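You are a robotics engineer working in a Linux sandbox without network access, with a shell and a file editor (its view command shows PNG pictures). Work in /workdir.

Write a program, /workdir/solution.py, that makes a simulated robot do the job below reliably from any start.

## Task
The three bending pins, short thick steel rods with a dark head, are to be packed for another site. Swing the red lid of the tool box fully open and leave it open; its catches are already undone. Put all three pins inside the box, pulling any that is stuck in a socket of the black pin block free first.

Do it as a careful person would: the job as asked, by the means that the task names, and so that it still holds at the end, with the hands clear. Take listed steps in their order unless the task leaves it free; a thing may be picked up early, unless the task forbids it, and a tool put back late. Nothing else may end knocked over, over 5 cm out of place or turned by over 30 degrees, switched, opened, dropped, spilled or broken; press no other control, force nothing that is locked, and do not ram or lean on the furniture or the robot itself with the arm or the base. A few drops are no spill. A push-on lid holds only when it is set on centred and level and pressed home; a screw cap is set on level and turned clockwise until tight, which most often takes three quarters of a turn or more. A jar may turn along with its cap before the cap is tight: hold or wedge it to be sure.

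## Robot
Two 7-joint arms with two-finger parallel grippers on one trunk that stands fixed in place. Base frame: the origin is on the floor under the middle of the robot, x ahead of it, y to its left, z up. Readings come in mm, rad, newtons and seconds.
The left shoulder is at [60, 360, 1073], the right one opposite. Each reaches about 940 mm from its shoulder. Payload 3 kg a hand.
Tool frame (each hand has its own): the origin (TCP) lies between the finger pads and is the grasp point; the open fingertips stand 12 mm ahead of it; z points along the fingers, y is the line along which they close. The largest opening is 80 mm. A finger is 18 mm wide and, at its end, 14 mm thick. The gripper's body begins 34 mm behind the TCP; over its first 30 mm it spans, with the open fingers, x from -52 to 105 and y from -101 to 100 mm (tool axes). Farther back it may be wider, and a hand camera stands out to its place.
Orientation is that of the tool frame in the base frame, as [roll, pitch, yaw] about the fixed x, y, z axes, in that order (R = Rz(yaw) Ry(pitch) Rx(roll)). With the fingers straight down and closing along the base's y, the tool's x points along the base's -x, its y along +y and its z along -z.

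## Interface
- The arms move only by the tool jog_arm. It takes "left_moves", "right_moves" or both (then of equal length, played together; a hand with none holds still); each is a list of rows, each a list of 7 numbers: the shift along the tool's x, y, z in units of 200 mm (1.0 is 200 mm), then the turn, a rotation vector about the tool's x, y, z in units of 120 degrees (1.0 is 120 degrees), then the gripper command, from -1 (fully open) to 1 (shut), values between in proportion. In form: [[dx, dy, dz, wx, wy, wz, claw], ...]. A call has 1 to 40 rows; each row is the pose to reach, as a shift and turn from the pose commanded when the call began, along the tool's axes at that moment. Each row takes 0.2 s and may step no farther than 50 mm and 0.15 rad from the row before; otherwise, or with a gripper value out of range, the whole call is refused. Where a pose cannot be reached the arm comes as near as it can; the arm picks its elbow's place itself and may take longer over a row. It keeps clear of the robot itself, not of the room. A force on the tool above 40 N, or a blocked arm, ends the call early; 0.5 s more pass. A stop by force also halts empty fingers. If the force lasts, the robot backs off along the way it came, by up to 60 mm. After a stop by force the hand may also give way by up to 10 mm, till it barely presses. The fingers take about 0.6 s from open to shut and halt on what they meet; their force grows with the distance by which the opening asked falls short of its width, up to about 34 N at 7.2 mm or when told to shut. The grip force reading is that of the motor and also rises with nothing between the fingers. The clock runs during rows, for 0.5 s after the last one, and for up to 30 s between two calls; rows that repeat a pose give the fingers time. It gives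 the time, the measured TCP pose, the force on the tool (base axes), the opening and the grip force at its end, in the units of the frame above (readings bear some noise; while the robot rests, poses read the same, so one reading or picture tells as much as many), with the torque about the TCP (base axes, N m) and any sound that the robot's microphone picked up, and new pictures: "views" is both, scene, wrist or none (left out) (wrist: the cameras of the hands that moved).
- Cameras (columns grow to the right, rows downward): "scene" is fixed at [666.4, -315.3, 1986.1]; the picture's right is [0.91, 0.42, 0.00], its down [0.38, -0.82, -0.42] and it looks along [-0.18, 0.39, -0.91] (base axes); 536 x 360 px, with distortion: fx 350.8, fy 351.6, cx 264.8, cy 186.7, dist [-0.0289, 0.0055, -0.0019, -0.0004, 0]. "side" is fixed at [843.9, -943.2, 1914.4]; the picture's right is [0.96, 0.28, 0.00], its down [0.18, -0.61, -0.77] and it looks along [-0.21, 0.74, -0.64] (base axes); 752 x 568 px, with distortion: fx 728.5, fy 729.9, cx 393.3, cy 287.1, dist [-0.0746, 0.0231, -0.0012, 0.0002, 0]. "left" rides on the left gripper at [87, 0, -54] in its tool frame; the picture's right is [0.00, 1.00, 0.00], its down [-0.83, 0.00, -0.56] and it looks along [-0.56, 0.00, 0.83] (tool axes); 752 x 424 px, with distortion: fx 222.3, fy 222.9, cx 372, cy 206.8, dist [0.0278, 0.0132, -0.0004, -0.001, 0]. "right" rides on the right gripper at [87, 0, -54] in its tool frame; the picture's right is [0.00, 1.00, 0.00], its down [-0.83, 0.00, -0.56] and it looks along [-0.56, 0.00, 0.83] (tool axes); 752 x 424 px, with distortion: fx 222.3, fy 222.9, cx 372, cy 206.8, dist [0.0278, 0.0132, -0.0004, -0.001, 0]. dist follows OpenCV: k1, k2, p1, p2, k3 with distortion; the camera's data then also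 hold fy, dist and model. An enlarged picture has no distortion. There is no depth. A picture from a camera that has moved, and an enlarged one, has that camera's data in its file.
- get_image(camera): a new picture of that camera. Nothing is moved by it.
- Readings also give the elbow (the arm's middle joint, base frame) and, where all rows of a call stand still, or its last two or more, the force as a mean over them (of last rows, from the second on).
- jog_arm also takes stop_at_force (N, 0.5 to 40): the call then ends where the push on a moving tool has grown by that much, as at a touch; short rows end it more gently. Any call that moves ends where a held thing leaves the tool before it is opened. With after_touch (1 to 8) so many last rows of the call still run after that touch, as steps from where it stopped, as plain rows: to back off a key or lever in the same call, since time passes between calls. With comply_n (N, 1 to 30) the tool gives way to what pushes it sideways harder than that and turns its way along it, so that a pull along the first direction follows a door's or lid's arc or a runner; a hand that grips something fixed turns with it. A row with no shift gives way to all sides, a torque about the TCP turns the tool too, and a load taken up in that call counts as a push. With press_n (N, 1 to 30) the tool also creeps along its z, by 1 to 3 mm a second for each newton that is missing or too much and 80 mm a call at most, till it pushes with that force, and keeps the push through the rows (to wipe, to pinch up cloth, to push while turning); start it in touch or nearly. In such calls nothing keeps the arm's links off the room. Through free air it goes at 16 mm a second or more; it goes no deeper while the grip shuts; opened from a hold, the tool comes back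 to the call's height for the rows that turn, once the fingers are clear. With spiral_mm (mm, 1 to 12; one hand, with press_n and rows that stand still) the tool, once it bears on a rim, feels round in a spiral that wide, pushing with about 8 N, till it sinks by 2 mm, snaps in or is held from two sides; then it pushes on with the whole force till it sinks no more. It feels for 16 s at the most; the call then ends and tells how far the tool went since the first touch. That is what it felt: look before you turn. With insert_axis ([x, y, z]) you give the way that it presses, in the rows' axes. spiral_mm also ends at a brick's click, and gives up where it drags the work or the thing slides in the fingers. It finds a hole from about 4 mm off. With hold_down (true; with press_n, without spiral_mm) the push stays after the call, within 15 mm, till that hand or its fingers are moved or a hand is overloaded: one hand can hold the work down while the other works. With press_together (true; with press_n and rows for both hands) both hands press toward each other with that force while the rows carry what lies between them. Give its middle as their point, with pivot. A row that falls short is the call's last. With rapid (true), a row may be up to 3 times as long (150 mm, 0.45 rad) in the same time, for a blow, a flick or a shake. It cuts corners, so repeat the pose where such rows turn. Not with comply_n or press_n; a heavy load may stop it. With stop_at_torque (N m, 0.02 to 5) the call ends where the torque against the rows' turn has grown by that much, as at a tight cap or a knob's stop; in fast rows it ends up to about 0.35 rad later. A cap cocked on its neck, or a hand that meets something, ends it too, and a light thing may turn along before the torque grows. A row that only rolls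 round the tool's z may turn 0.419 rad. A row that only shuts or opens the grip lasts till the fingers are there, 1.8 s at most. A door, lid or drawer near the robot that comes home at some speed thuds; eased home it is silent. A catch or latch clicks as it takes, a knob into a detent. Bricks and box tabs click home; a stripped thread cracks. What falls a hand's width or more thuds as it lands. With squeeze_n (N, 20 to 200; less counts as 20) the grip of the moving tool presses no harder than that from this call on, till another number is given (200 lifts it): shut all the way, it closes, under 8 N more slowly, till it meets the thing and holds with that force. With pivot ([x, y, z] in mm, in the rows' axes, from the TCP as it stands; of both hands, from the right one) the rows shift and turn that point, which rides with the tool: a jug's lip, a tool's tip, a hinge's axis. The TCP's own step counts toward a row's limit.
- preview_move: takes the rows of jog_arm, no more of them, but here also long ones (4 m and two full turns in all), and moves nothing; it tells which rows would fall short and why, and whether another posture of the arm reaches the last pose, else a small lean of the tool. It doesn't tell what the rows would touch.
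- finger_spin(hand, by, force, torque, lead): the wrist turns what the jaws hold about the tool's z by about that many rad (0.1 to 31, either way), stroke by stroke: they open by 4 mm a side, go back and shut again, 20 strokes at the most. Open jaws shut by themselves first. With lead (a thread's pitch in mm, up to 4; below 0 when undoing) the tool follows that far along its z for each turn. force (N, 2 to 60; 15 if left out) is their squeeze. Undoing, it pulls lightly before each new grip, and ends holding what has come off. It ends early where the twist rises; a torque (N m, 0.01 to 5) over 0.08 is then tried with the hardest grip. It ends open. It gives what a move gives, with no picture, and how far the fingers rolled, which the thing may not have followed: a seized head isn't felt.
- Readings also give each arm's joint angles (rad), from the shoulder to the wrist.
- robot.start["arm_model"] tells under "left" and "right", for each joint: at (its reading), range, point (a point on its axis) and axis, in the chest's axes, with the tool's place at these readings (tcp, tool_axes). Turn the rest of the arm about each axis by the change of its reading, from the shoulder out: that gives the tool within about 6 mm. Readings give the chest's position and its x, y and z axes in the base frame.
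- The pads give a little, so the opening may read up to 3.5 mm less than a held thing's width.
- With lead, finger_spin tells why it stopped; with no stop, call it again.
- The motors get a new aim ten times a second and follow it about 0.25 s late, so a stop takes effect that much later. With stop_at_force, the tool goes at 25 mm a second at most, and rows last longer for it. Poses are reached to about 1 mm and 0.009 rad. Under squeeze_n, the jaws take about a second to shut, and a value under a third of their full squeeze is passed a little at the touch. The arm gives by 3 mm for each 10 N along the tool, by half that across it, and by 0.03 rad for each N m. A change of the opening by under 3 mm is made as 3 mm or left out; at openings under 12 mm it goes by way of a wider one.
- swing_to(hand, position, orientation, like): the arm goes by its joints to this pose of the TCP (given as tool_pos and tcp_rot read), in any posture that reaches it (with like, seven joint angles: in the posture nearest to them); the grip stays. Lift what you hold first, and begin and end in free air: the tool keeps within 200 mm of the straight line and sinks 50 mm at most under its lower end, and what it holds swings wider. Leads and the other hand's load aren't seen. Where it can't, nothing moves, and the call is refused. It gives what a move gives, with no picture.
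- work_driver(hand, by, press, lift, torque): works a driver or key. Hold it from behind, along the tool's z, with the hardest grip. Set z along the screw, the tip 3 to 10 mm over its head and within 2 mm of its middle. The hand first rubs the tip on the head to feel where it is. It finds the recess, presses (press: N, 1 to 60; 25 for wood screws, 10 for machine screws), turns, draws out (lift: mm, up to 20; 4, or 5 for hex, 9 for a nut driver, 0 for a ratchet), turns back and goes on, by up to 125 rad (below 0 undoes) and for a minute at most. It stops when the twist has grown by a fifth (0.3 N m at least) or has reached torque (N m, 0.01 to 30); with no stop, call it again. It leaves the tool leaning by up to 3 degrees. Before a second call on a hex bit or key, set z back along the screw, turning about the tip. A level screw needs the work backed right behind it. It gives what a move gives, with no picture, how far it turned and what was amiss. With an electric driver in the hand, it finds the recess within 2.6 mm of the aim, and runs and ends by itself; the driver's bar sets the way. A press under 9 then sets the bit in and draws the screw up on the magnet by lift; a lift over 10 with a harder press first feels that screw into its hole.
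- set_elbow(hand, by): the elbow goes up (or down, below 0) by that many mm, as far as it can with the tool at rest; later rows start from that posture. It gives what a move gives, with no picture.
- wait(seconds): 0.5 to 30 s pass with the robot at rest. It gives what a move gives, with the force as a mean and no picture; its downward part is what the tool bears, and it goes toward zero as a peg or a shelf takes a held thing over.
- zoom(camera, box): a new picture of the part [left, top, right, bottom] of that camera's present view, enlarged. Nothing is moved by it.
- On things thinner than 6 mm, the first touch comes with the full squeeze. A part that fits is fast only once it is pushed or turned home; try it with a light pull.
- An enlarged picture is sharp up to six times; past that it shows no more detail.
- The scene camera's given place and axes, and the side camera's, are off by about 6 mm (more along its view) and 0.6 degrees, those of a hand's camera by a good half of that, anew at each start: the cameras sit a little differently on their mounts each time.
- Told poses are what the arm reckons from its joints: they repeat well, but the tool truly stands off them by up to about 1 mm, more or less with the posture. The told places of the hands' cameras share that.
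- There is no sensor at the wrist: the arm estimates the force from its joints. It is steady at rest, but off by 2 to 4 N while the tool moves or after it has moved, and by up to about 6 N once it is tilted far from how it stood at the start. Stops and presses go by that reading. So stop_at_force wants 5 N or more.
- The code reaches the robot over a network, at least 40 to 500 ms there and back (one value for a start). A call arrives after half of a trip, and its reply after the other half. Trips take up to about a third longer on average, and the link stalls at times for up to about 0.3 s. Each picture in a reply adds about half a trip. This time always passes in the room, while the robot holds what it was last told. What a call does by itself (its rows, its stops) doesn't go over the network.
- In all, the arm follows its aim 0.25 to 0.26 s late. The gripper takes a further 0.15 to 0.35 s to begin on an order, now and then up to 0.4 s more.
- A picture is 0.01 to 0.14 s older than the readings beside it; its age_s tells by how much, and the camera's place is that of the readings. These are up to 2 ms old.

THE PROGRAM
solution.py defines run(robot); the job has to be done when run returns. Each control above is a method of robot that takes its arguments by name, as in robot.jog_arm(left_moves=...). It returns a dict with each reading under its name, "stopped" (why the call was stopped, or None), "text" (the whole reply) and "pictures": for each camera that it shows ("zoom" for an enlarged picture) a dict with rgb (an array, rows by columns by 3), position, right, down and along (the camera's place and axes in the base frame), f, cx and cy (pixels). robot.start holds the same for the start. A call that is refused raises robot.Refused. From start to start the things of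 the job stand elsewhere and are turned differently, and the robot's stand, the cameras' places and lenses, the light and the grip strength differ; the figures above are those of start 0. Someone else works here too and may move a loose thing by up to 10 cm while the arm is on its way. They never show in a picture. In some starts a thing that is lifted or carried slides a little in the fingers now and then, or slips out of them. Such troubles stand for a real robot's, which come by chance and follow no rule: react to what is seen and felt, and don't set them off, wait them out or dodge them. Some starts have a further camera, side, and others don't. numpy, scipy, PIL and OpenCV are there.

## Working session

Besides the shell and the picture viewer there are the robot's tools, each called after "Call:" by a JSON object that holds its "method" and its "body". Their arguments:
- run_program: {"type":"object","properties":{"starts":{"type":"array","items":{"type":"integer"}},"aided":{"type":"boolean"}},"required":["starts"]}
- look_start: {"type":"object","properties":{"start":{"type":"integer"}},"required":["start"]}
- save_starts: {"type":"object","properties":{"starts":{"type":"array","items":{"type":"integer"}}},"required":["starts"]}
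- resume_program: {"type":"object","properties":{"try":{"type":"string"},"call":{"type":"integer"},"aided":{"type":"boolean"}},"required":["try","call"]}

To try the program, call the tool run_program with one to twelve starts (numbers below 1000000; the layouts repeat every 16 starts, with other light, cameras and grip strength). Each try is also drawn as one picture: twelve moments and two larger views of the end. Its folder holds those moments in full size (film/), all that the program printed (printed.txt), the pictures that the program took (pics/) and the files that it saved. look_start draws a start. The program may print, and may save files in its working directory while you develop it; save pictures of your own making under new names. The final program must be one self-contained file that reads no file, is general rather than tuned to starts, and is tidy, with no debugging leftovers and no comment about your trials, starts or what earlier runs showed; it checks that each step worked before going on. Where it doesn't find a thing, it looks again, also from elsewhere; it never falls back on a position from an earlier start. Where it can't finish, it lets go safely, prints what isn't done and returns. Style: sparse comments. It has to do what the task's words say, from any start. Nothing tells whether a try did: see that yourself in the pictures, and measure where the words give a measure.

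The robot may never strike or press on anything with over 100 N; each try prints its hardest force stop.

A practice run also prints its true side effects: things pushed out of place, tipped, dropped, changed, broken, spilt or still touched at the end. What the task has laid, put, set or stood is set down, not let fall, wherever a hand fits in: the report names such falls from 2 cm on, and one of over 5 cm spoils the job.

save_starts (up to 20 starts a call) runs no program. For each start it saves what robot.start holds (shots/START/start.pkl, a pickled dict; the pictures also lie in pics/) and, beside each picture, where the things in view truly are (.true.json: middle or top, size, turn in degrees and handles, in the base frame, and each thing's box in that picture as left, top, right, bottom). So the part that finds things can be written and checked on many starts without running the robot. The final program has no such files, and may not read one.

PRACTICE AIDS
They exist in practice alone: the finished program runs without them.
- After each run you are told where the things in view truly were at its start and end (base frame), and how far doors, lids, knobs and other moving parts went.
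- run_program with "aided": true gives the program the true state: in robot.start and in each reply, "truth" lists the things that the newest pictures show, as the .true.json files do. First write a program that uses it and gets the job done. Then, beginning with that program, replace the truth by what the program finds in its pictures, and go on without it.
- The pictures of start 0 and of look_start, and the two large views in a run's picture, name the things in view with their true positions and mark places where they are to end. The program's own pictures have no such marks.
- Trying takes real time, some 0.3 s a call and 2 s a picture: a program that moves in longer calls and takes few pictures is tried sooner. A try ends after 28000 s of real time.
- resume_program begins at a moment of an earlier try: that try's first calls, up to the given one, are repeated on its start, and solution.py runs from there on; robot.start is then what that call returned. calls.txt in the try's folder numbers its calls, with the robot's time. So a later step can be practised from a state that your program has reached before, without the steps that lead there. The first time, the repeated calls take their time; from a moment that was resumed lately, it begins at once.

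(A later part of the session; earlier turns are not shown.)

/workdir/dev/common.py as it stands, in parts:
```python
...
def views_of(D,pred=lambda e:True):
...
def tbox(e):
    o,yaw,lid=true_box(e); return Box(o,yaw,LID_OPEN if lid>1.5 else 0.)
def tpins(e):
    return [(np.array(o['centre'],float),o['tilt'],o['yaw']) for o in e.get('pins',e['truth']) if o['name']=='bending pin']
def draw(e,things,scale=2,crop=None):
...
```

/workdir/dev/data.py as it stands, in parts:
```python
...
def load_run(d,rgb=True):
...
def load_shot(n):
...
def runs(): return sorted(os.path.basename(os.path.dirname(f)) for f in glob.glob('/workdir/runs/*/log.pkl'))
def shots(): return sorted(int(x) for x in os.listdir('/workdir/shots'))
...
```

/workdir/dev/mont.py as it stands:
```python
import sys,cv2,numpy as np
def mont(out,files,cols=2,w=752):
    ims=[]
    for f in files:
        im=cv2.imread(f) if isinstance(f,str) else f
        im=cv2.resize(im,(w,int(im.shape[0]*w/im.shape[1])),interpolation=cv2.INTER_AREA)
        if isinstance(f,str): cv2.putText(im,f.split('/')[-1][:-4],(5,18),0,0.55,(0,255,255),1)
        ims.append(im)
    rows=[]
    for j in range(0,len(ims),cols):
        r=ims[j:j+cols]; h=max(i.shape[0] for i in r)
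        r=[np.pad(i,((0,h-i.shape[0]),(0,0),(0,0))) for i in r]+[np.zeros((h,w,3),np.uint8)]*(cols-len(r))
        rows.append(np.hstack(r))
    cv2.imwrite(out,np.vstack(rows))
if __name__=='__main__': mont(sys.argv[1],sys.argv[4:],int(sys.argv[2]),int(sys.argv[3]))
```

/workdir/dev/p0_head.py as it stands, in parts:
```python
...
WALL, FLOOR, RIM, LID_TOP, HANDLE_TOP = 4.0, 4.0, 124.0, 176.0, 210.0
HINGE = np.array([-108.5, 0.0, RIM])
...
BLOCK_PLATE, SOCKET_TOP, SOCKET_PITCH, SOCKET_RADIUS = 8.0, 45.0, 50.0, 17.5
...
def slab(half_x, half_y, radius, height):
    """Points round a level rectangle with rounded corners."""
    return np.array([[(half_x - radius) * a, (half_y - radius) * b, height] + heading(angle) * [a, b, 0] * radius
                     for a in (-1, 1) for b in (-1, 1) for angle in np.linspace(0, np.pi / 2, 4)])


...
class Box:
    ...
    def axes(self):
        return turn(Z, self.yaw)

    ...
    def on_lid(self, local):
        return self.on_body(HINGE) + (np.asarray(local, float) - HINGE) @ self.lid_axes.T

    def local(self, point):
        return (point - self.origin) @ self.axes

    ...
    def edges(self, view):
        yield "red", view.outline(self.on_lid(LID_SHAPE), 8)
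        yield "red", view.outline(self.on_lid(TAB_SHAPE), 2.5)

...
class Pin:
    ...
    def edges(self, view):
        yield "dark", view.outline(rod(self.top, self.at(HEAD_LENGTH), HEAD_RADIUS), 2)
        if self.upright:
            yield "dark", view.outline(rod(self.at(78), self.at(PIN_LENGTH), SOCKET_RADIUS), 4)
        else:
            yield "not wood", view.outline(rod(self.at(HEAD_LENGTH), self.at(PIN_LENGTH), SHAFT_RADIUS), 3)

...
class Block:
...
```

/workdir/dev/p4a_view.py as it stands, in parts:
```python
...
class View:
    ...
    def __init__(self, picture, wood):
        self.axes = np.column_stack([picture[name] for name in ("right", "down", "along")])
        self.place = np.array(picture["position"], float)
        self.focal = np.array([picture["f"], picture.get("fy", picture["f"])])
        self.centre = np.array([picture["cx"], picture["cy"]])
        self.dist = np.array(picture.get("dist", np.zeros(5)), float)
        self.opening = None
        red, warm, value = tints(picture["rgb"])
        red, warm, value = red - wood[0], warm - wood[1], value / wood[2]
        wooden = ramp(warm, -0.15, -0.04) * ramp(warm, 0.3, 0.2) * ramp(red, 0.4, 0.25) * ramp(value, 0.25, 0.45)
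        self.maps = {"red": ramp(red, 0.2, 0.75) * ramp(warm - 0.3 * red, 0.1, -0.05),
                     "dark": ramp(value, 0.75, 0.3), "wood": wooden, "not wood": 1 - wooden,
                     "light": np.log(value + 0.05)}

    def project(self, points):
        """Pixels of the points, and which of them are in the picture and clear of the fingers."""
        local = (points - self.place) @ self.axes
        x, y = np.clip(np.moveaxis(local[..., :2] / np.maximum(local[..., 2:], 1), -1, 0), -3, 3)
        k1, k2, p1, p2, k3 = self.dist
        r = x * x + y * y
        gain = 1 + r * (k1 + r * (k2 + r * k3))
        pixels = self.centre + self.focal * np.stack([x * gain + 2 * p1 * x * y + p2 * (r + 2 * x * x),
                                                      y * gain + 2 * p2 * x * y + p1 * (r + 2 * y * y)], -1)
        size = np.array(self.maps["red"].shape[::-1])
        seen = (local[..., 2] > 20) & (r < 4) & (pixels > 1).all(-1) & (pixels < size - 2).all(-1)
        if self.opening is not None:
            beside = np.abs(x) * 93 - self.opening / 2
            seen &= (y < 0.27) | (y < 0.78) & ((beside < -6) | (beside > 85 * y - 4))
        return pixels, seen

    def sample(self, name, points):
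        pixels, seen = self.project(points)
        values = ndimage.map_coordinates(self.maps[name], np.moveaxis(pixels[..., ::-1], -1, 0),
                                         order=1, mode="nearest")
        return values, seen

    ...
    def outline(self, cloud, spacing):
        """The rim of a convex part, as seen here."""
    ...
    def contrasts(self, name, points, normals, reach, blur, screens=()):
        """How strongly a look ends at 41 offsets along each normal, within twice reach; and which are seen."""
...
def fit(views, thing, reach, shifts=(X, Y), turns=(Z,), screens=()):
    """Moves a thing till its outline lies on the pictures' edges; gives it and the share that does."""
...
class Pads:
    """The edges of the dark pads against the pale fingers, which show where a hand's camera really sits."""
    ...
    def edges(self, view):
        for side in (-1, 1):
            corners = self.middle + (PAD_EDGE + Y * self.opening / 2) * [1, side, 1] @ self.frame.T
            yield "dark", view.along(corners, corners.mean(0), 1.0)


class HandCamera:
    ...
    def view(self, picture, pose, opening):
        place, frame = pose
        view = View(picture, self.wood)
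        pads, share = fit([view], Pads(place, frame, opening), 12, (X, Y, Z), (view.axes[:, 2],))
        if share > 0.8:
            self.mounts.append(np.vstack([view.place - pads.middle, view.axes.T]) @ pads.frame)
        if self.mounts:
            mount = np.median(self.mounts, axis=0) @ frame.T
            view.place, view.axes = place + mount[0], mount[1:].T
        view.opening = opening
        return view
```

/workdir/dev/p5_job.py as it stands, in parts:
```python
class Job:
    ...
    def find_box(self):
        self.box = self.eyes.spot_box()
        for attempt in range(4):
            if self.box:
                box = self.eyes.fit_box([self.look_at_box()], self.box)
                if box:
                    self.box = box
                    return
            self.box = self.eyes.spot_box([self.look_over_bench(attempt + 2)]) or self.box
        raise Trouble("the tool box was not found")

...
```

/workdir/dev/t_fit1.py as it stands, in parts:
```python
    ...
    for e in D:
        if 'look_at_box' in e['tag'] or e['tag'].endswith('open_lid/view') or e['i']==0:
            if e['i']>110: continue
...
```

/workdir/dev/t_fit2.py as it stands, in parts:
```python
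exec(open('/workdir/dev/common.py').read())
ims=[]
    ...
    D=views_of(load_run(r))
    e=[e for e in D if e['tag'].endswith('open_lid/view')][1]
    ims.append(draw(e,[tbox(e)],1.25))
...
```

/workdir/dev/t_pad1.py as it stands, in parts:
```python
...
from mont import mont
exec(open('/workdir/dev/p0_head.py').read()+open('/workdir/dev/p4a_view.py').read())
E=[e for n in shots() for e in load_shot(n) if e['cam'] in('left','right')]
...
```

View /workdir/view/a.png

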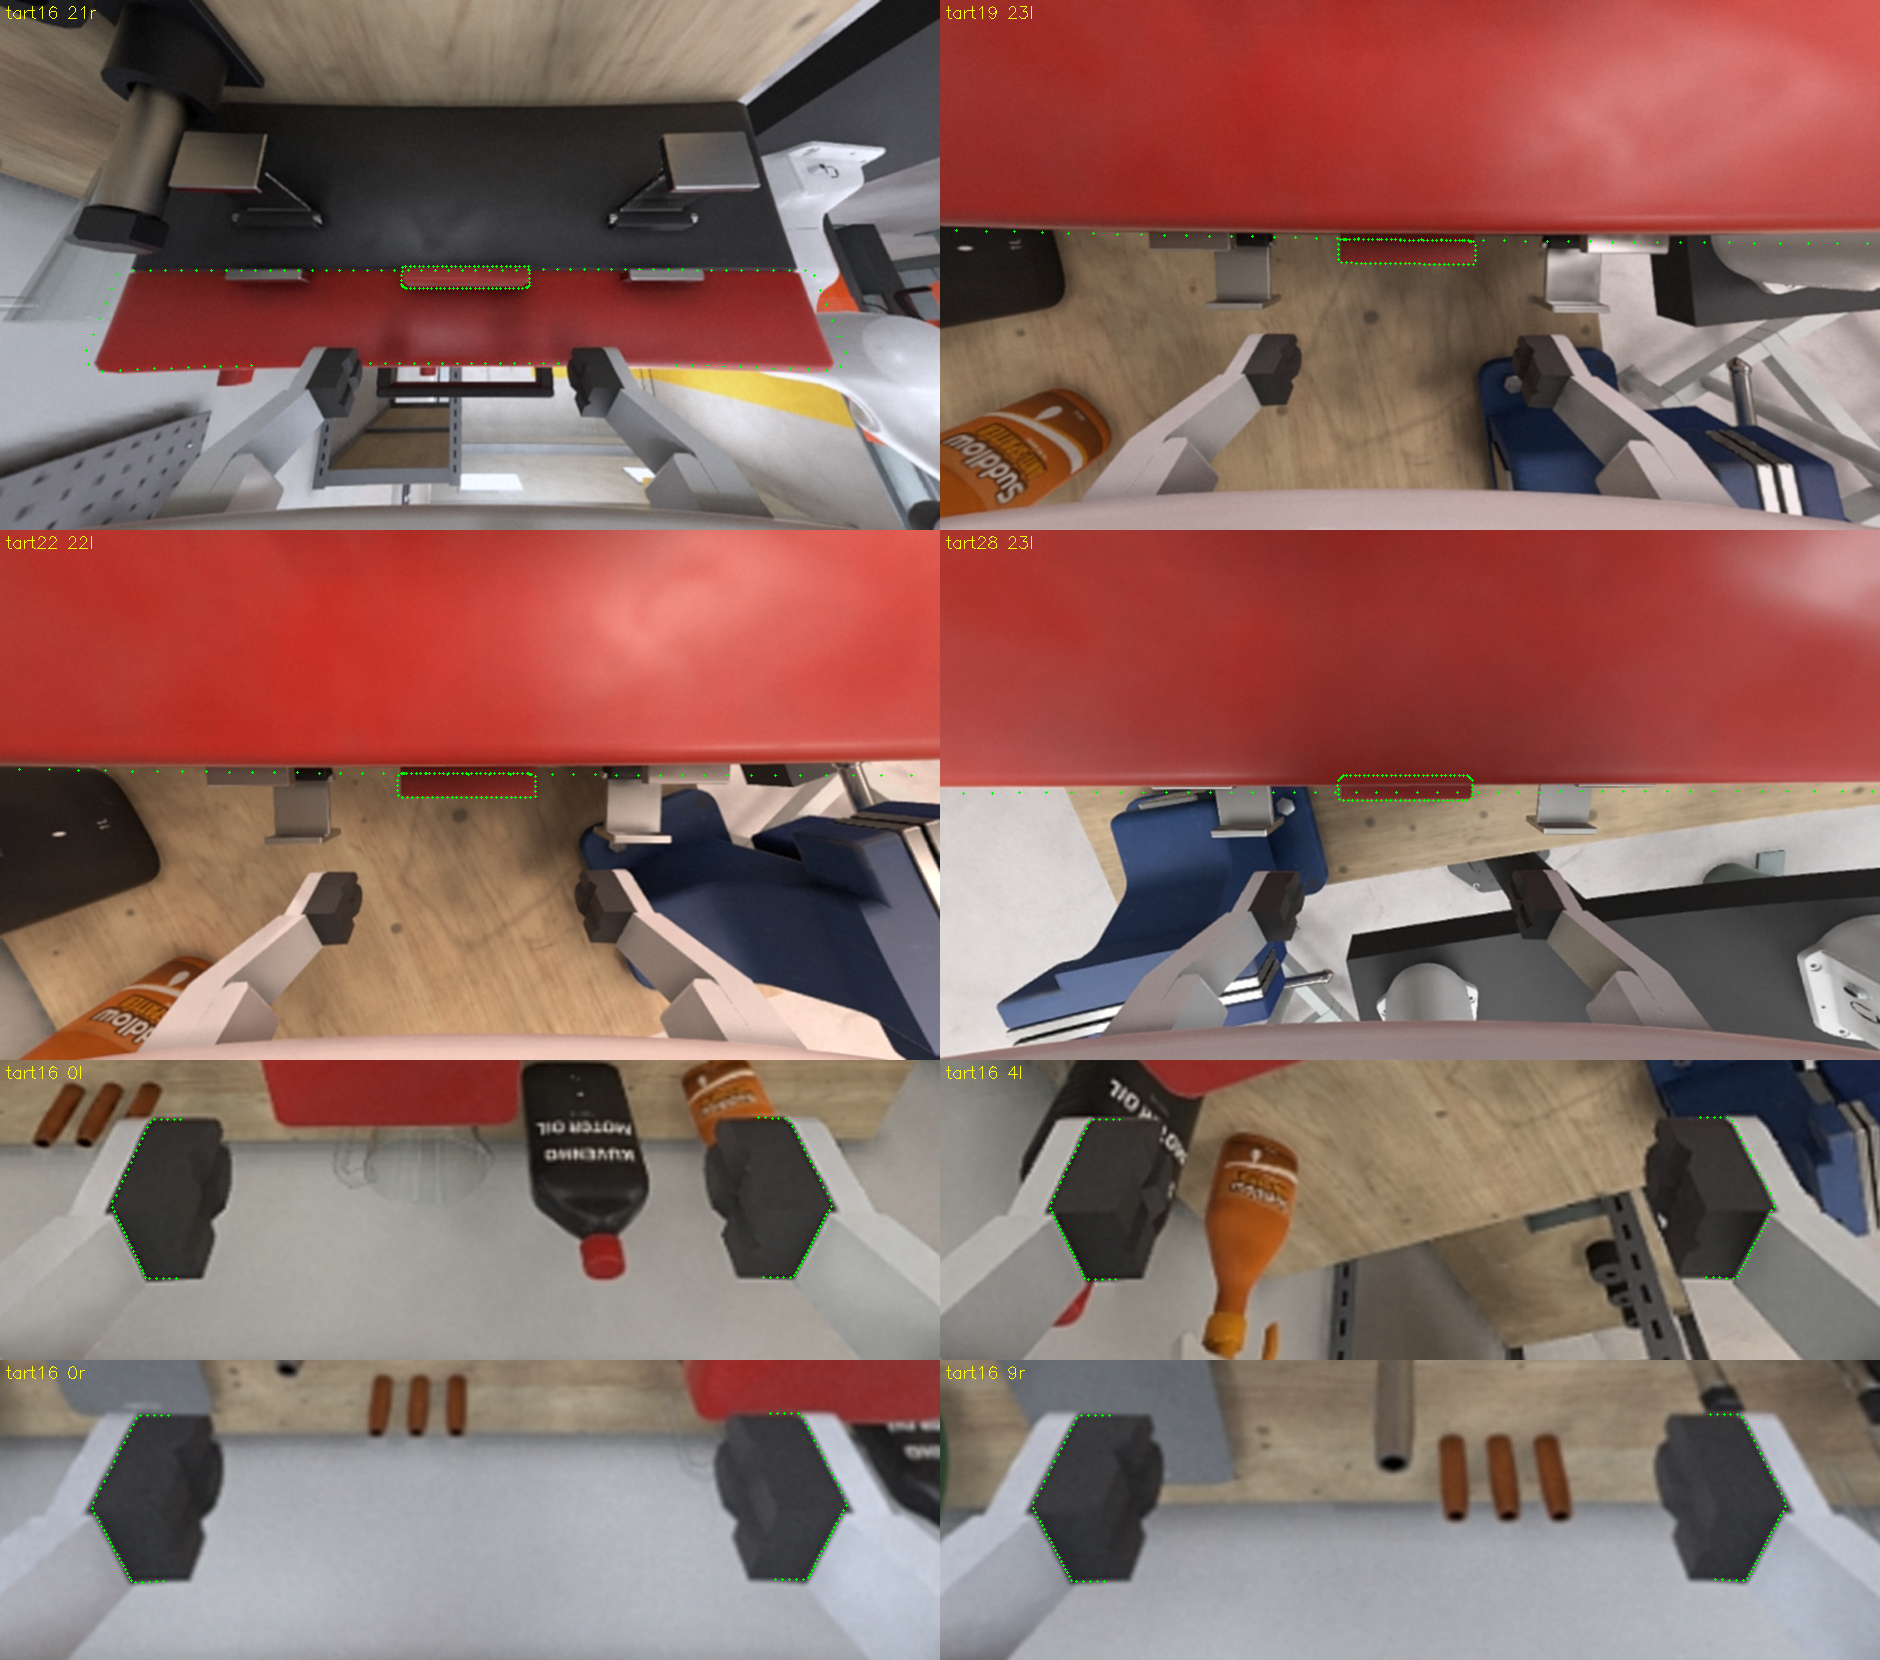

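```bash
cd /workdir; python3 - <<'EOF'
s=open('dev/p4a_view.py').read()
s=s.replace('''        pads, share = fit([view], Pads(place, frame, opening), 12, (X, Y, Z), (view.axes[:, 2],))
        if share > 0.8:
            self.mounts.append(np.vstack([view.place - pads.middle, view.axes.T]) @ pads.frame)
''','''        if opening > 70:
            pads, _ = fit([view], Pads(place, frame, opening), 12, view.axes.T, ())
            pads, share = fit([view], pads, 2, view.axes.T, [view.axes[:, 2]])
            if share > 0.8:
                self.mounts.append(np.vstack([view.place - pads.middle, view.axes.T]) @ pads.frame)
''')
open('dev/p4a_view.py','w').write(s)
EOF
cat > dev/t_shape.py <<'EOF'
exec(open('/workdir/dev/common.py').read())
E=[]
for r in runs():
    D=views_of(load_run(r))
    for h in('left','right'):
        c=[e for e in D if e['cam']==h][0]['camera']; M=np.array(c.mounts)
        print(h,len(M),np.median(M[:,0],0),abs(M[:,0]-np.median(M[:,0],0)).max(0),'roll',(M[:,1,0]*100).mean().round(2),(M[:,1,0]*100).std().round(2))
    E+=[e for e in D if ('look_at_box' in e['tag'] and e['i']<140) or e['tag'].endswith('open_lid/view') or ('lay' in e['tag']) or ('look_over' in e['tag'] and e['i']<70)]
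S=[e for n in shots() for e in views_of(load_shot(n))]
print('calibrated',sum(len(e['camera'].mounts) for e in S),len(S)); M=np.array([e['camera'].mounts[0] for e in S if e['camera'].mounts]); print(M[:,0].mean(0),M[:,0].std(0),M[:,1,0].std())
E+=S[::3]
for e in E: e['box']=tbox(e); e['view'].maps={'red':e['view'].maps['red']}
del S
def setq(q):
    global LID_SHAPE,TAB_SHAPE,HINGE
    a0,b0,z0,a1,b1,z1,ins,z2,r,tx,ty,tz0,tz1,hx,hz=q
    LID_SHAPE=np.vstack([slab(a0,b0,r,z0),slab(a1,b1,r,z1),slab(a1-ins,b1-ins,max(r-ins,1),z2)])
    TAB_SHAPE=np.vstack([slab(6,ty,2,z) for z in(tz0,tz1)])+X*(tx-6)
def resid(q):
    setq(q); t=0
    for e in E:
        v=e['view']; b=e['box']
        for nm,(p,n) in b.edges(v):
            val,seen=v.sample('red',p[:,None]+n[:,None]*np.array([-3,-2,-1,-.4,.4,1,2,3])[:,None])
            c=(val[:,:4].mean(1)-val[:,4:].mean(1))*seen.all(1)
            w=250/np.maximum(np.linalg.norm(p-v.place,axis=1),150)
            t+=(np.maximum(c,0)*w).mean()
    return -t
q=np.array([103,198,124,102,197,170,5,176,10,117.5,35,125,135,0,0.]); print(len(E),resid(q))
for step in(2,1,.5,.25):
    for rep in range(2):
        for k in range(13):
            c=[resid(q+np.eye(15)[k]*step*d) for d in(-1,0,1)]
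            q[k]+=step*(np.argmin(c)-1)
    print(q,min(c),flush=True)
EOF
time python3 dev/t_shape.py
```

```text
left 5 [ 94.45  -2.08 -57.81] [0.29 0.38 0.17] roll -0.06 0.12
right 6 [ 91.54   0.27 -55.08] [0.22 0.25 0.26] roll -0.15 0.06
left 5 [ 84.97  -1.   -55.63] [0.35 0.27 0.33] roll 0.7 0.3
right 13 [ 87.57   0.96 -54.26] [0.24 0.27 0.16] roll -0.58 0.17
left 5 [ 86.29  -1.11 -53.7 ] [0.13 0.32 0.18] roll -0.2 0.26
right 4 [ 81.87   4.19 -49.39] [0.24 0.2  0.53] roll 0.13 0.12
left 5 [ 89.68  -0.41 -56.76] [0.1  0.23 0.41] roll -0.05 0.07
right 4 [ 81.84  -0.26 -52.1 ] [0.25 0.26 0.19] roll 0.04 0.11
calibrated 112 112
[ 86.73   0.04 -53.3 ] [2.89 2.15 3.66] 0.0034278456135877736
111 -22.047195466368787
[105.  198.  124.  102.  199.  170.    1.  176.   14.  117.5  35.  125.  131.    0.    0. ] -25.322687541447355
[105.  198.  124.  102.  200.  170.    1.  177.   16.  117.5  34.  126.  131.    0.    0. ] -25.450357848004487
[105.5 198.  124.  102.  199.5 170.5   1.5 177.   16.  117.5  34.5 125.5 130.5   0.    0. ] -25.67742690155147
[105.25 198.   124.25 102.   199.75 170.5    1.25 176.75  15.75 117.25  34.75 125.5  130.25   0.     0.  ] -25.780740789536125
real	0m43.154s
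user	0m41.215s
sys	0m1.951s
```

```bash
cd /workdir; python3 - <<'EOF'
s=open('dev/p0_head.py').read()
import re
s=re.sub(r"LID_SHAPE = .*\n","LID_SHAPE = np.vstack([slab(105, 199, 16, RIM), slab(102, 199, 16, LID_TOP - 6), slab(100, 197, 14, LID_TOP + 0.7)])\n",s)
open('dev/p0_head.py','w').write(s)
EOF
cat > dev/t_fit2.py <<'EOF'
exec(open('/workdir/dev/common.py').read())
ims=[]
for r in runs()[::3]:
    D=views_of(load_run(r))
    for e in [e for e in D if 'look_at_box' in e['tag']][:2]+[e for e in D if 'look_over' in e['tag']][2:3]:
        ims.append(draw(e,[tbox(e)],2,(tbox(e).origin+Z*150,1000,760)))
mont('/workdir/view/a.png',ims[:4],2,1000)
EOF
python3 dev/t_fit2.py
```

```text
(no output)
```

View /workdir/view/a.png

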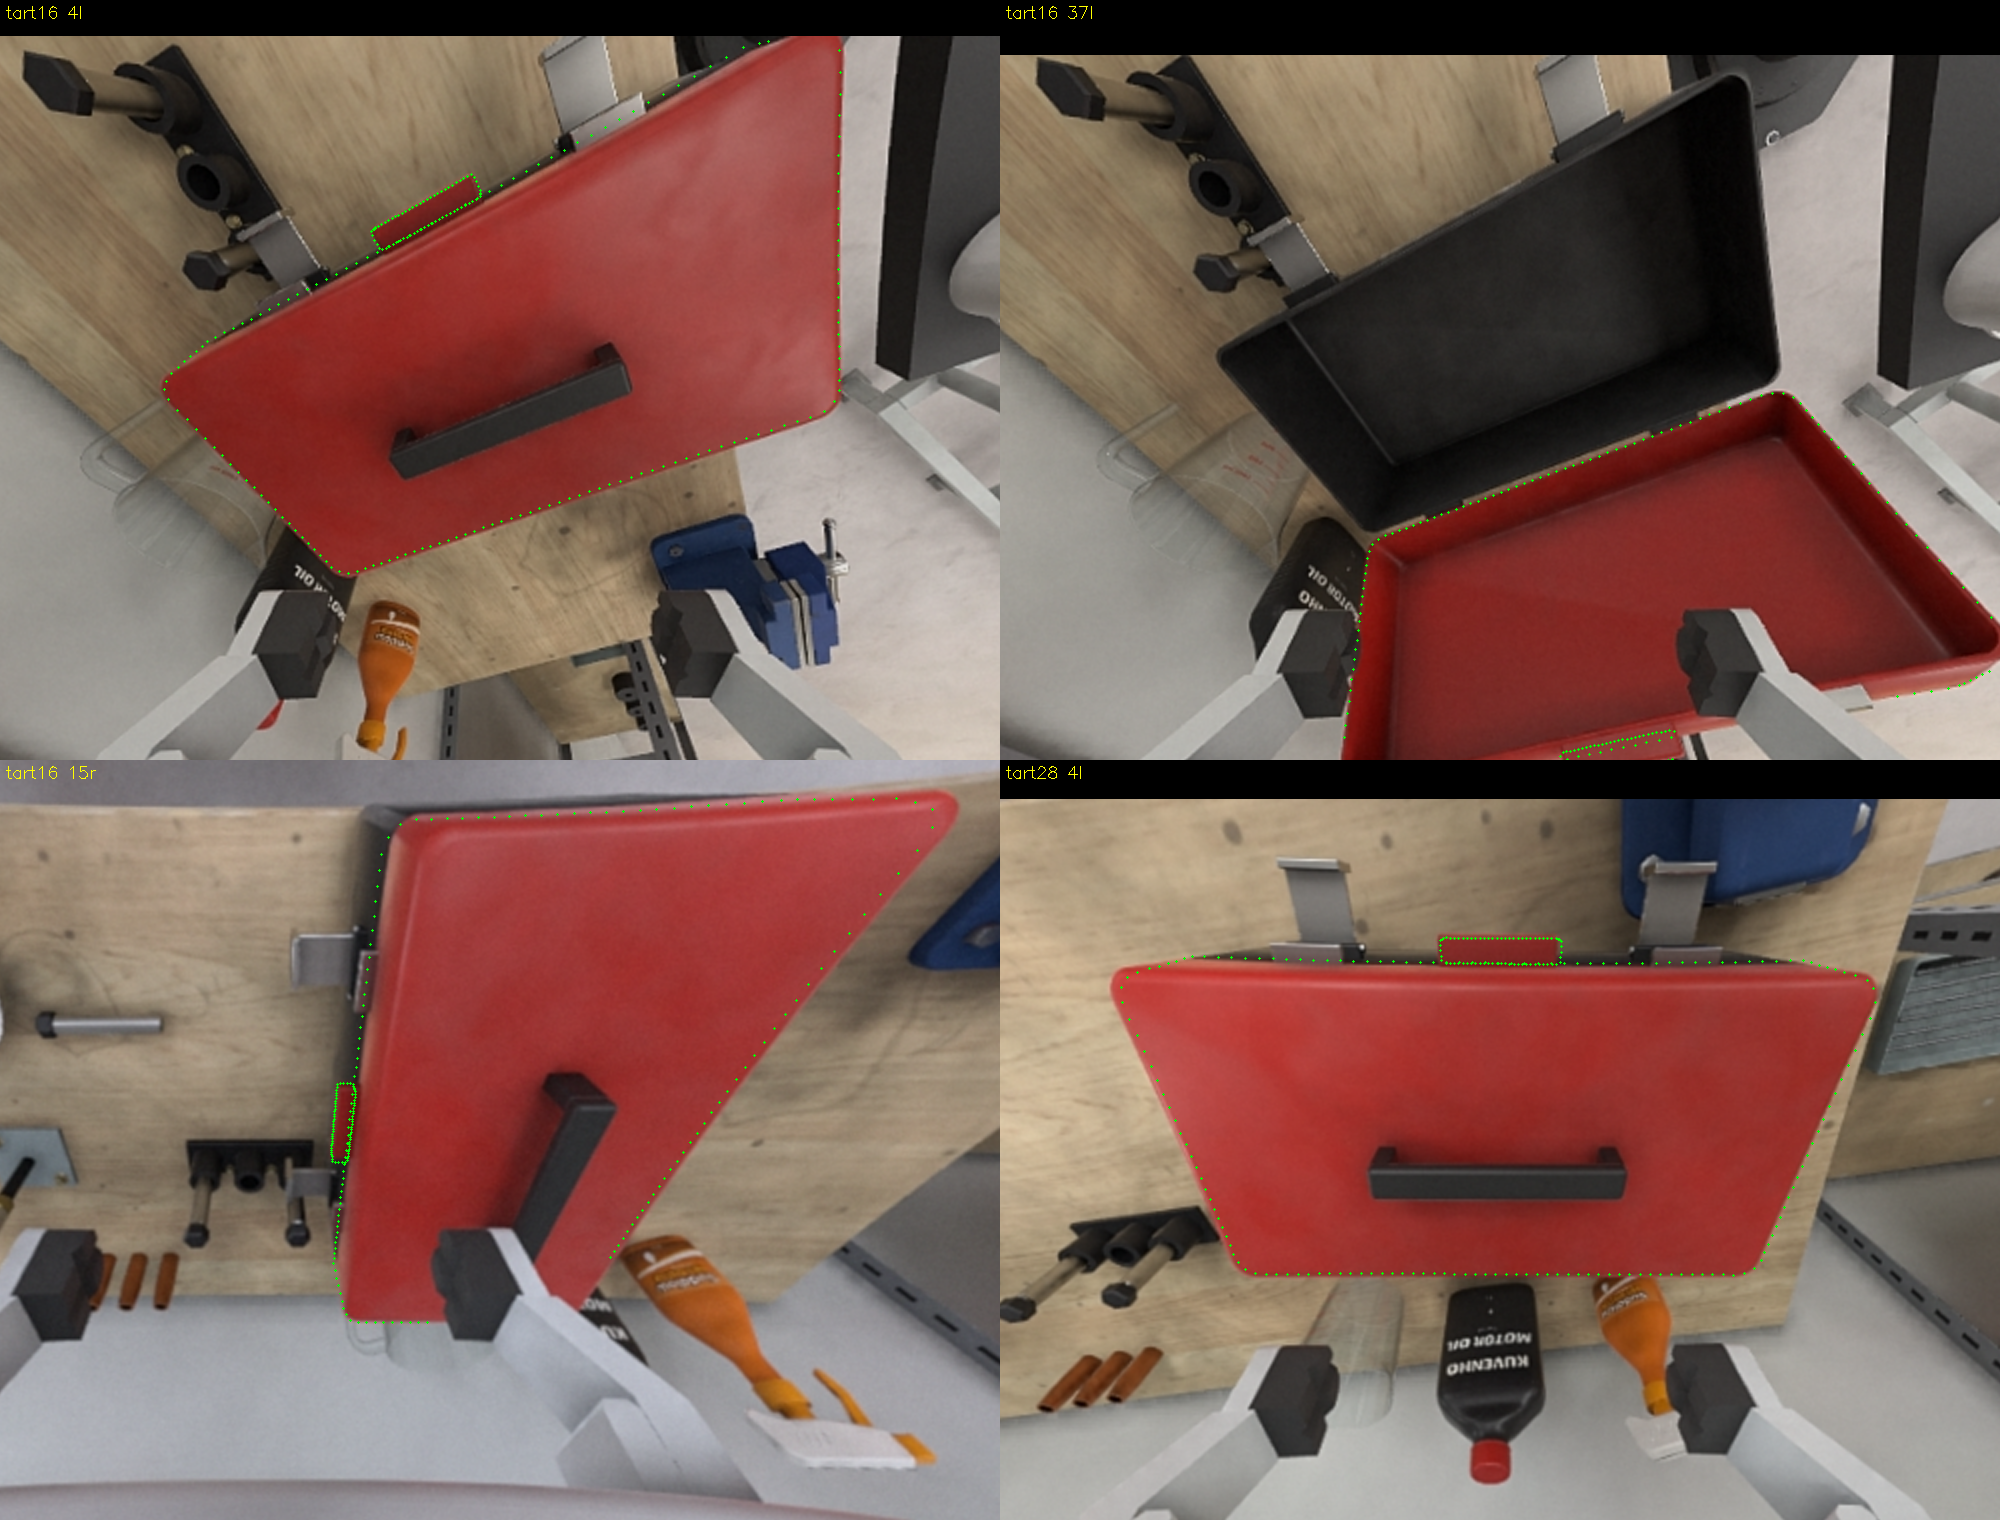

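```bash
cd /workdir; python3 - <<'EOF'
s=open('dev/p0_head.py').read()
s=s.replace('''        yield "red", view.outline(self.on_lid(LID_SHAPE), 8)
''','''        yield "red", view.outline(self.on_lid(LID_SHAPE), 10)
        if not self.lid:  # seen at a low angle, the lid's sides mirror the bench and don't look red
            yield "red", view.outline(self.on_lid(LID_SHAPE[LID_SHAPE[:, 2] > RIM + 10]), 10)
''')
open('dev/p0_head.py','w').write(s)
s=open('dev/t_shape.py').read()
s=s.replace("q=np.array([103,198,124,102,197,170,5,176,10,117.5,35,125,135,0,0.])","q=np.array([105,200,124,105,200,170,4,178,14,117.5,35,125,135,0,0.])")
s=s.replace("    print(q,min(c),flush=True)","    print(q,min(c),flush=True)")
s=s.replace("E+=S[::3]","E+=S[::2]+S[1::4]")
open('dev/t_shape.py','w').write(s)
EOF
python3 dev/t_shape.py | tail -4 &
cat > dev/t_shape2.py <<'EOF'
exec(open('/workdir/dev/common.py').read())
B=[];P=[];U=[]
for r in runs():
    D=views_of(load_run(r)); p0=sorted({tuple(c) for e in D[:2] for c,t,y in tpins(e) if t<10},key=lambda c:c[1])
    blk=Block(np.array([*np.mean(p0,0)[:2],900.]),np.pi/2)
    for e in D:
        v=e['view']; v.maps={k:v.maps[k] for k in('dark','not wood')}
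        if np.linalg.norm(v.place-blk.origin)<480 and 'box' not in e['tag']: B.append((v,blk))
        if 'pick' in e['tag']:
            for c,t,y in tpins(e):
                if np.linalg.norm(c-e['pose'][0])<130:
                    if t<10: U.append((v,Pin(c+Z*57.5,-Z)))
                    elif y==0 and abs(c[0]-blk.origin[0]+178)<2: P.append((v,Pin(np.array([c[0],c[1]-57.5,911.]),Y)))
print(len(B),len(U),len(P))
def resid(S):
    t=0
    for v,b in S:
        for nm,(p,n) in b.edges(v):
            val,seen=v.sample(nm,p[:,None]+n[:,None]*np.array([-2,-1,-.4,.4,1,2])[:,None])
            t+=(np.maximum(val[:,:3].mean(1)-val[:,3:].mean(1),0)*seen.all(1)).mean()
    return -t/len(S)
def opt(S,q,setq):
    q=np.array(q,float)
    for step in(2,1,1,.5,.5,.25):
        for k in range(len(q)):
            c=[]
            for d in(-1,0,1): setq(q+np.eye(len(q))[k]*step*d); c.append(resid(S))
            q[k]+=step*(np.argmin(c)-1)
    setq(q); print(q,min(c))
def sb(q):
    global BLOCK_HALF,BLOCK_PLATE,SOCKET_TOP,SOCKET_RADIUS
    BLOCK_HALF=q[:2]; BLOCK_PLATE,SOCKET_TOP,SOCKET_RADIUS=q[2:]
def sp(q):
    global HEAD_LENGTH,HEAD_RADIUS,SHAFT_RADIUS
    HEAD_LENGTH,HEAD_RADIUS,SHAFT_RADIUS=q
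opt(B,[74,28,8,45,17.5],sb); opt(U,[15,12.5,10],sp); opt(P,[15,12.5,10],sp)
ims=[]
HEAD_LENGTH,HEAD_RADIUS,SHAFT_RADIUS=15,12.5,10
for r in runs()[:2]:
    D=views_of(load_run(r))
    p0=sorted({tuple(c) for e in D[:2] for c,t,y in tpins(e) if t<10},key=lambda c:c[1]); blk=Block(np.array([*np.mean(p0,0)[:2],900.]),np.pi/2)
    e=[e for e in D if 'pick' in e['tag'] and np.linalg.norm(e['pose'][0]-p0[0])<110][0]
    ims.append(draw(e,[blk]+[Pin(np.array(c)+Z*57.5,-Z) for c in p0],3,(blk.origin+Z*50,900,600)))
    e=[e for e in D if 'pick' in e['tag']][0]; c=[c for c,t,y in tpins(e) if t>45][0]
    ims.append(draw(e,[Pin(np.array([c[0],c[1]-57.5,911.]),Y)],3,(c,900,600)))
mont('/workdir/view/a.png',ims,2,900)
EOF
python3 dev/t_shape2.py; wait
```

```text
76 19 7
[105.  198.  124.  103.  200.  166.    4.  178.   14.  117.5  35.  125.  131.    0.    0. ] -46.36925283116085
[105.  198.  124.  104.  201.  164.    4.  177.   15.  117.5  34.  125.  131.    0.    0. ] -46.86092873620466
[105.  197.5 124.  103.5 201.5 163.    3.5 176.5  16.  117.5  34.5 125.5 131.    0.    0. ] -47.19596089791459
[105.25 197.75 124.25 103.75 201.25 162.5    3.5  176.5   16.25 117.25  34.5  125.25 131.5    0.     0.  ] -47.32116114084202Traceback (most recent call last):
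  File "/workdir/dev/t_shape2.py", line 36, in <module>
    opt(B,[74,28,8,45,17.5],sb); opt(U,[15,12.5,10],sp); opt(P,[15,12.5,10],sp)
    ~~~^^^^^^^^^^^^^^^^^^^^^^^^
  File "/workdir/dev/t_shape2.py", line 27, in opt
    for d in(-1,0,1): setq(q+np.eye(len(q))[k]*step*d); c.append(resid(S))
                                                                 ~~~~~^^^
  File "/workdir/dev/t_shape2.py", line 19, in resid
    val,seen=v.sample(nm,p[:,None]+n[:,None]*np.array([-2,-1,-.4,.4,1,2])[:,None])
             ~~~~~~~~^^^^^^^^^^^^^^^^^^^^^^^^^^^^^^^^^^^^^^^^^^^^^^^^^^^^^^^^^^^^^
  File "<string>", line 271, in sample
  File "<string>", line 263, in project
KeyError: 'red'
```

View /workdir/view/a.png

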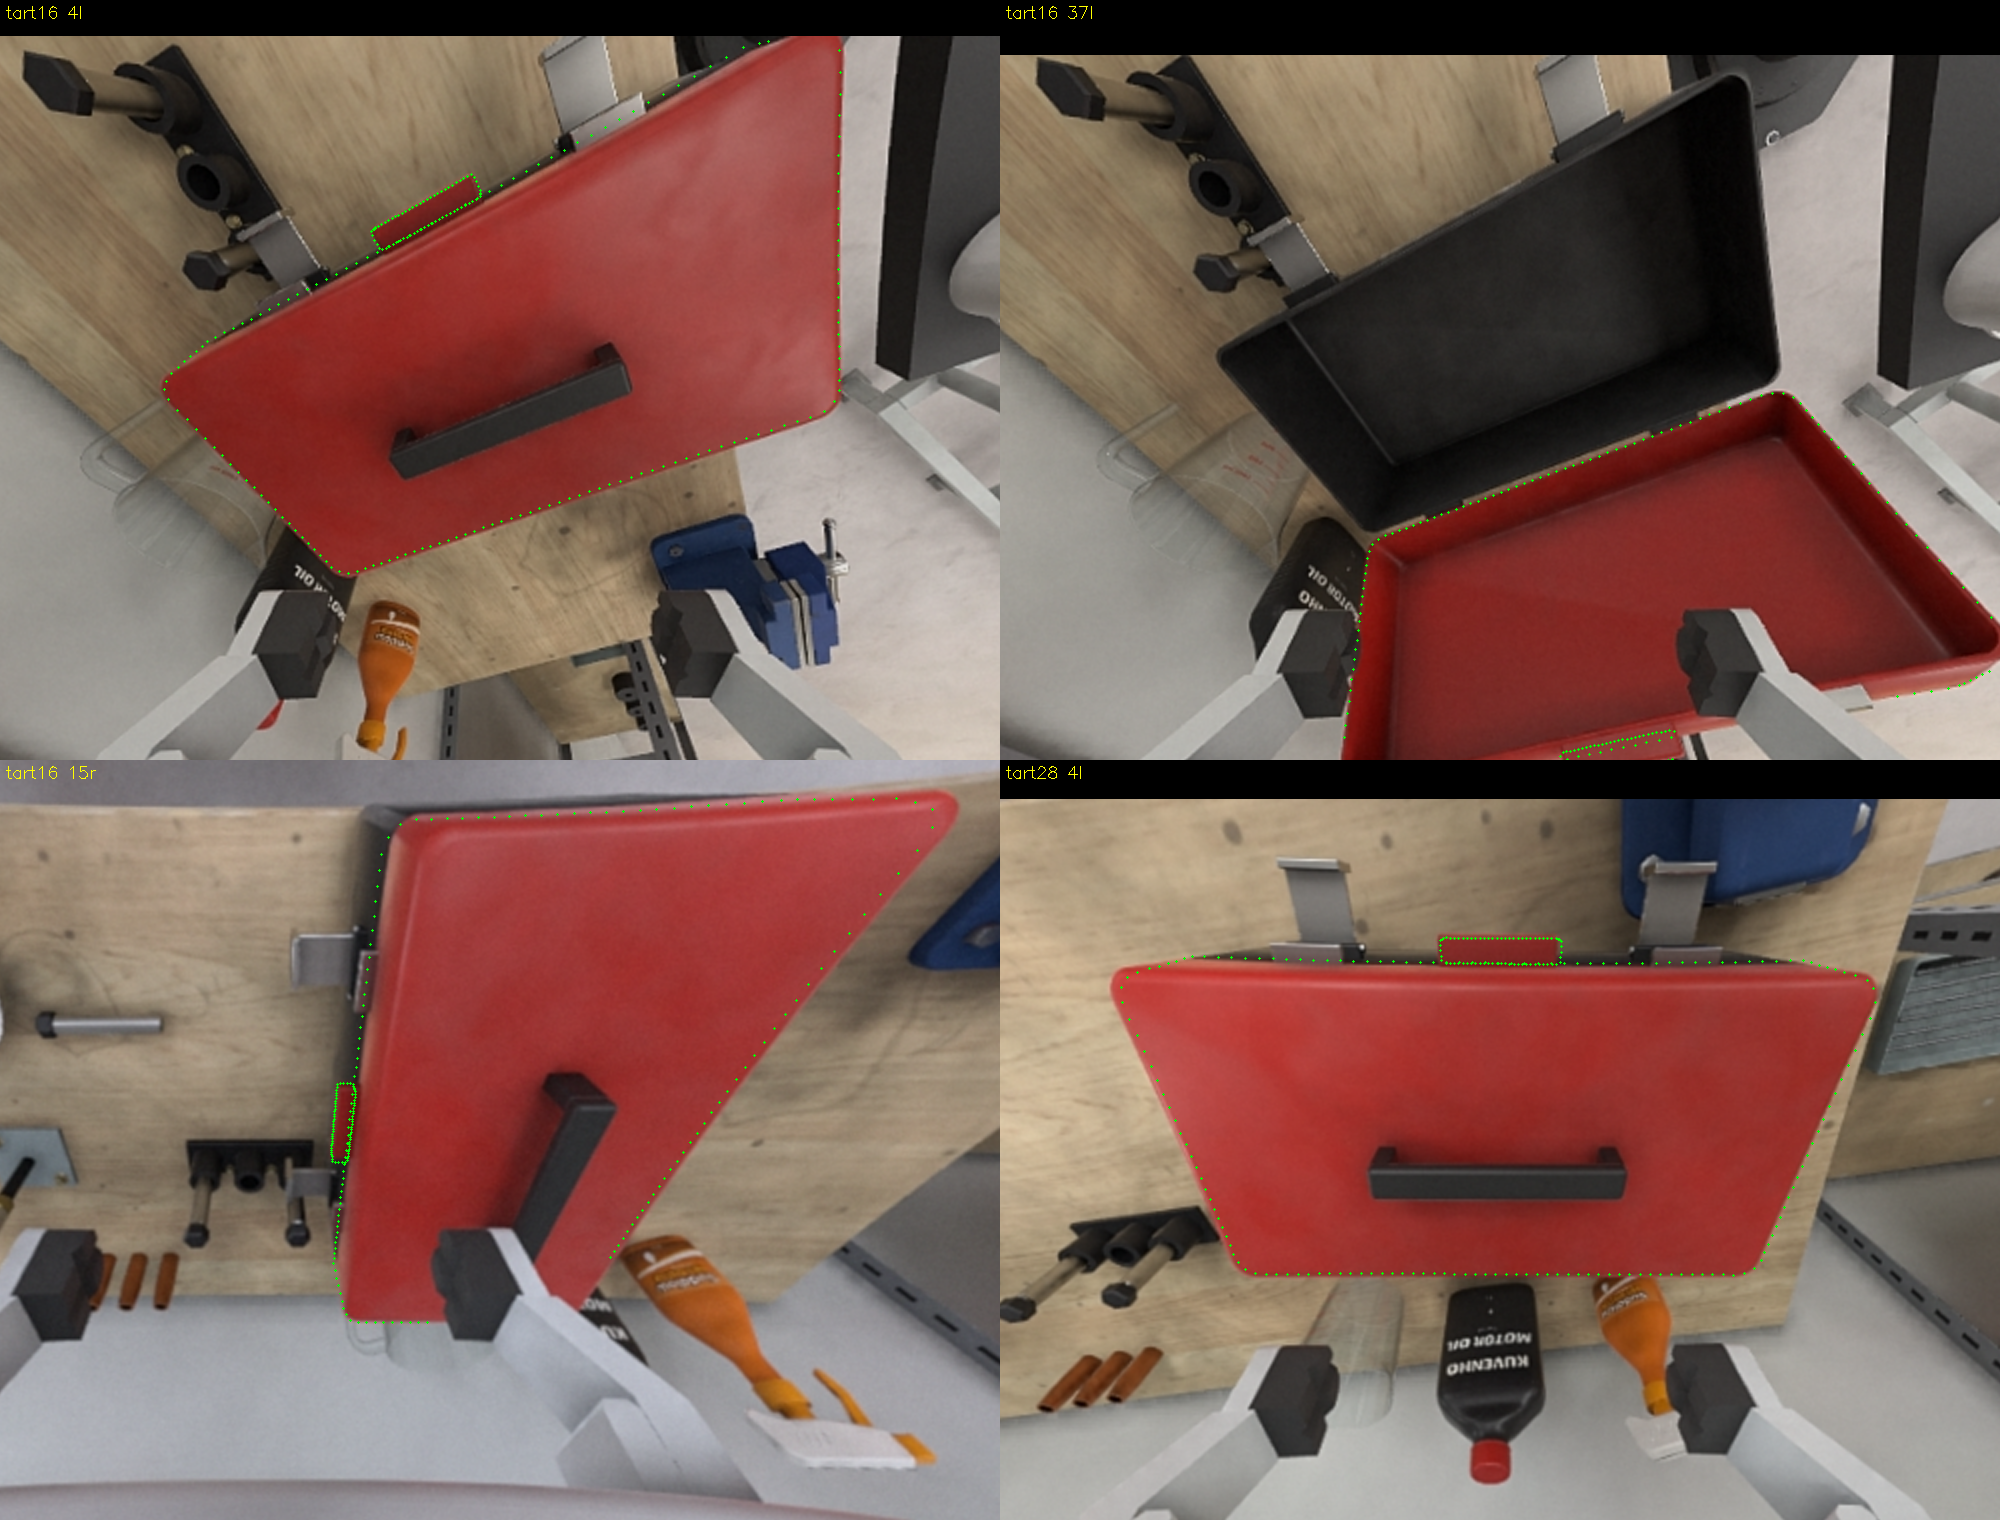

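```bash
cd /workdir; python3 - <<'EOF'
s=open('dev/p4a_view.py').read()
s=s.replace('''        size = np.array(self.maps["red"].shape[::-1])
''','').replace("(pixels < size - 2)","(pixels < self.size - 2)").replace("        self.opening = None\n","        self.size = np.array(picture[\"rgb\"].shape[1::-1])\n        self.opening = None\n")
open('dev/p4a_view.py','w').write(s)
EOF
cat > dev/t_shape3.py <<'EOF'
exec(open('/workdir/dev/common.py').read())
cloud=np.vstack([slab(105,200,12,124),slab(105,200,12,176)]); rows=[]
def add(e):
    v=e['view']; b=tbox(e)
    if b.lid: return
    p,n=v.outline(b.on_lid(cloud),6); c,seen=v.contrasts('red',p,n,6,1.)
    lp=b.local(p); ln=n@b.axes
    for P,N,C,s in zip(lp,ln,c,seen):
        if s and C.max()>.25:
            k=0 if abs(N[0])>abs(N[1]) else 1
            if abs(P[1-k])<(160,75)[k] and (k or abs(P[1])>45) and abs(N[1-k])<.03: rows.append((k,np.degrees(np.arcsin(N[2])),(C.argmax()-20)*.6,np.sign(N[k])))
for r in runs():
    for e in views_of(load_run(r)): add(e)
for n in shots():
    for e in views_of(load_shot(n)): add(e)
R=np.array(rows)
for k in(0,1):
    for lo in range(-80,90,10):
        m=(R[:,0]==k)&(R[:,1]>=lo)&(R[:,1]<lo+10)
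        if m.sum()>10: print('xy'[k],lo,m.sum(),np.percentile(R[m,2],[20,50,80]))
EOF
python3 dev/t_shape3.py & python3 dev/t_shape2.py; wait
```

```text
x -80 76 [-6.  -0.6  0. ]
x -60 162 [-2.4 -0.6  0.6]
x -40 600 [-0.6  1.2  3. ]
x -30 588 [-6.  -1.2  1.8]
x -20 889 [-8.4 -6.  -0.6]
x -10 1113 [-7.2 -5.4 -1.8]
x 0 1099 [-4.2 -1.8  1.2]
x 10 829 [-5.4 -3.   0. ]
x 20 1140 [-5.4 -1.8  0. ]
x 30 1197 [-6.  -2.4 -0.6]
x 40 1469 [-4.2 -2.4 -0.6]
x 50 495 [-5.4 -3.  -1.2]
x 60 38 [-9.  -7.8 -2.4]
x 70 26 [-10.2  -0.6  -0.6]
x 80 57 [-6.6 -5.4 -1.2]
y -60 39 [-1.2 -0.6 -0.6]
y -40 73 [0.  0.  1.8]
y -30 400 [-4.8 -3.6 -0.6]
y -20 818 [-7.8 -6.  -3. ]
y -10 673 [-3.  -1.2  1.2]
y 0 211 [-0.6  0.6  1.8]
y 10 276 [-3.6 -1.5  0. ]
y 20 706 [-4.2 -2.4 -0.6]
y 30 597 [-3.6 -1.8  0. ]
y 40 941 [-4.2 -2.4  0.6]
y 50 988 [-4.2 -1.8  0.6]
y 60 50 [-2.4  0.6  1.2]
y 80 50 [-6.  -3.3 -0.6]
76 19 7
[74.25 24.5   8.   44.5  17.5 ] -0.3369615
[16.   10.75  4.75] -0.5772193
[14.75 11.5   6.5 ] -0.7761689
```

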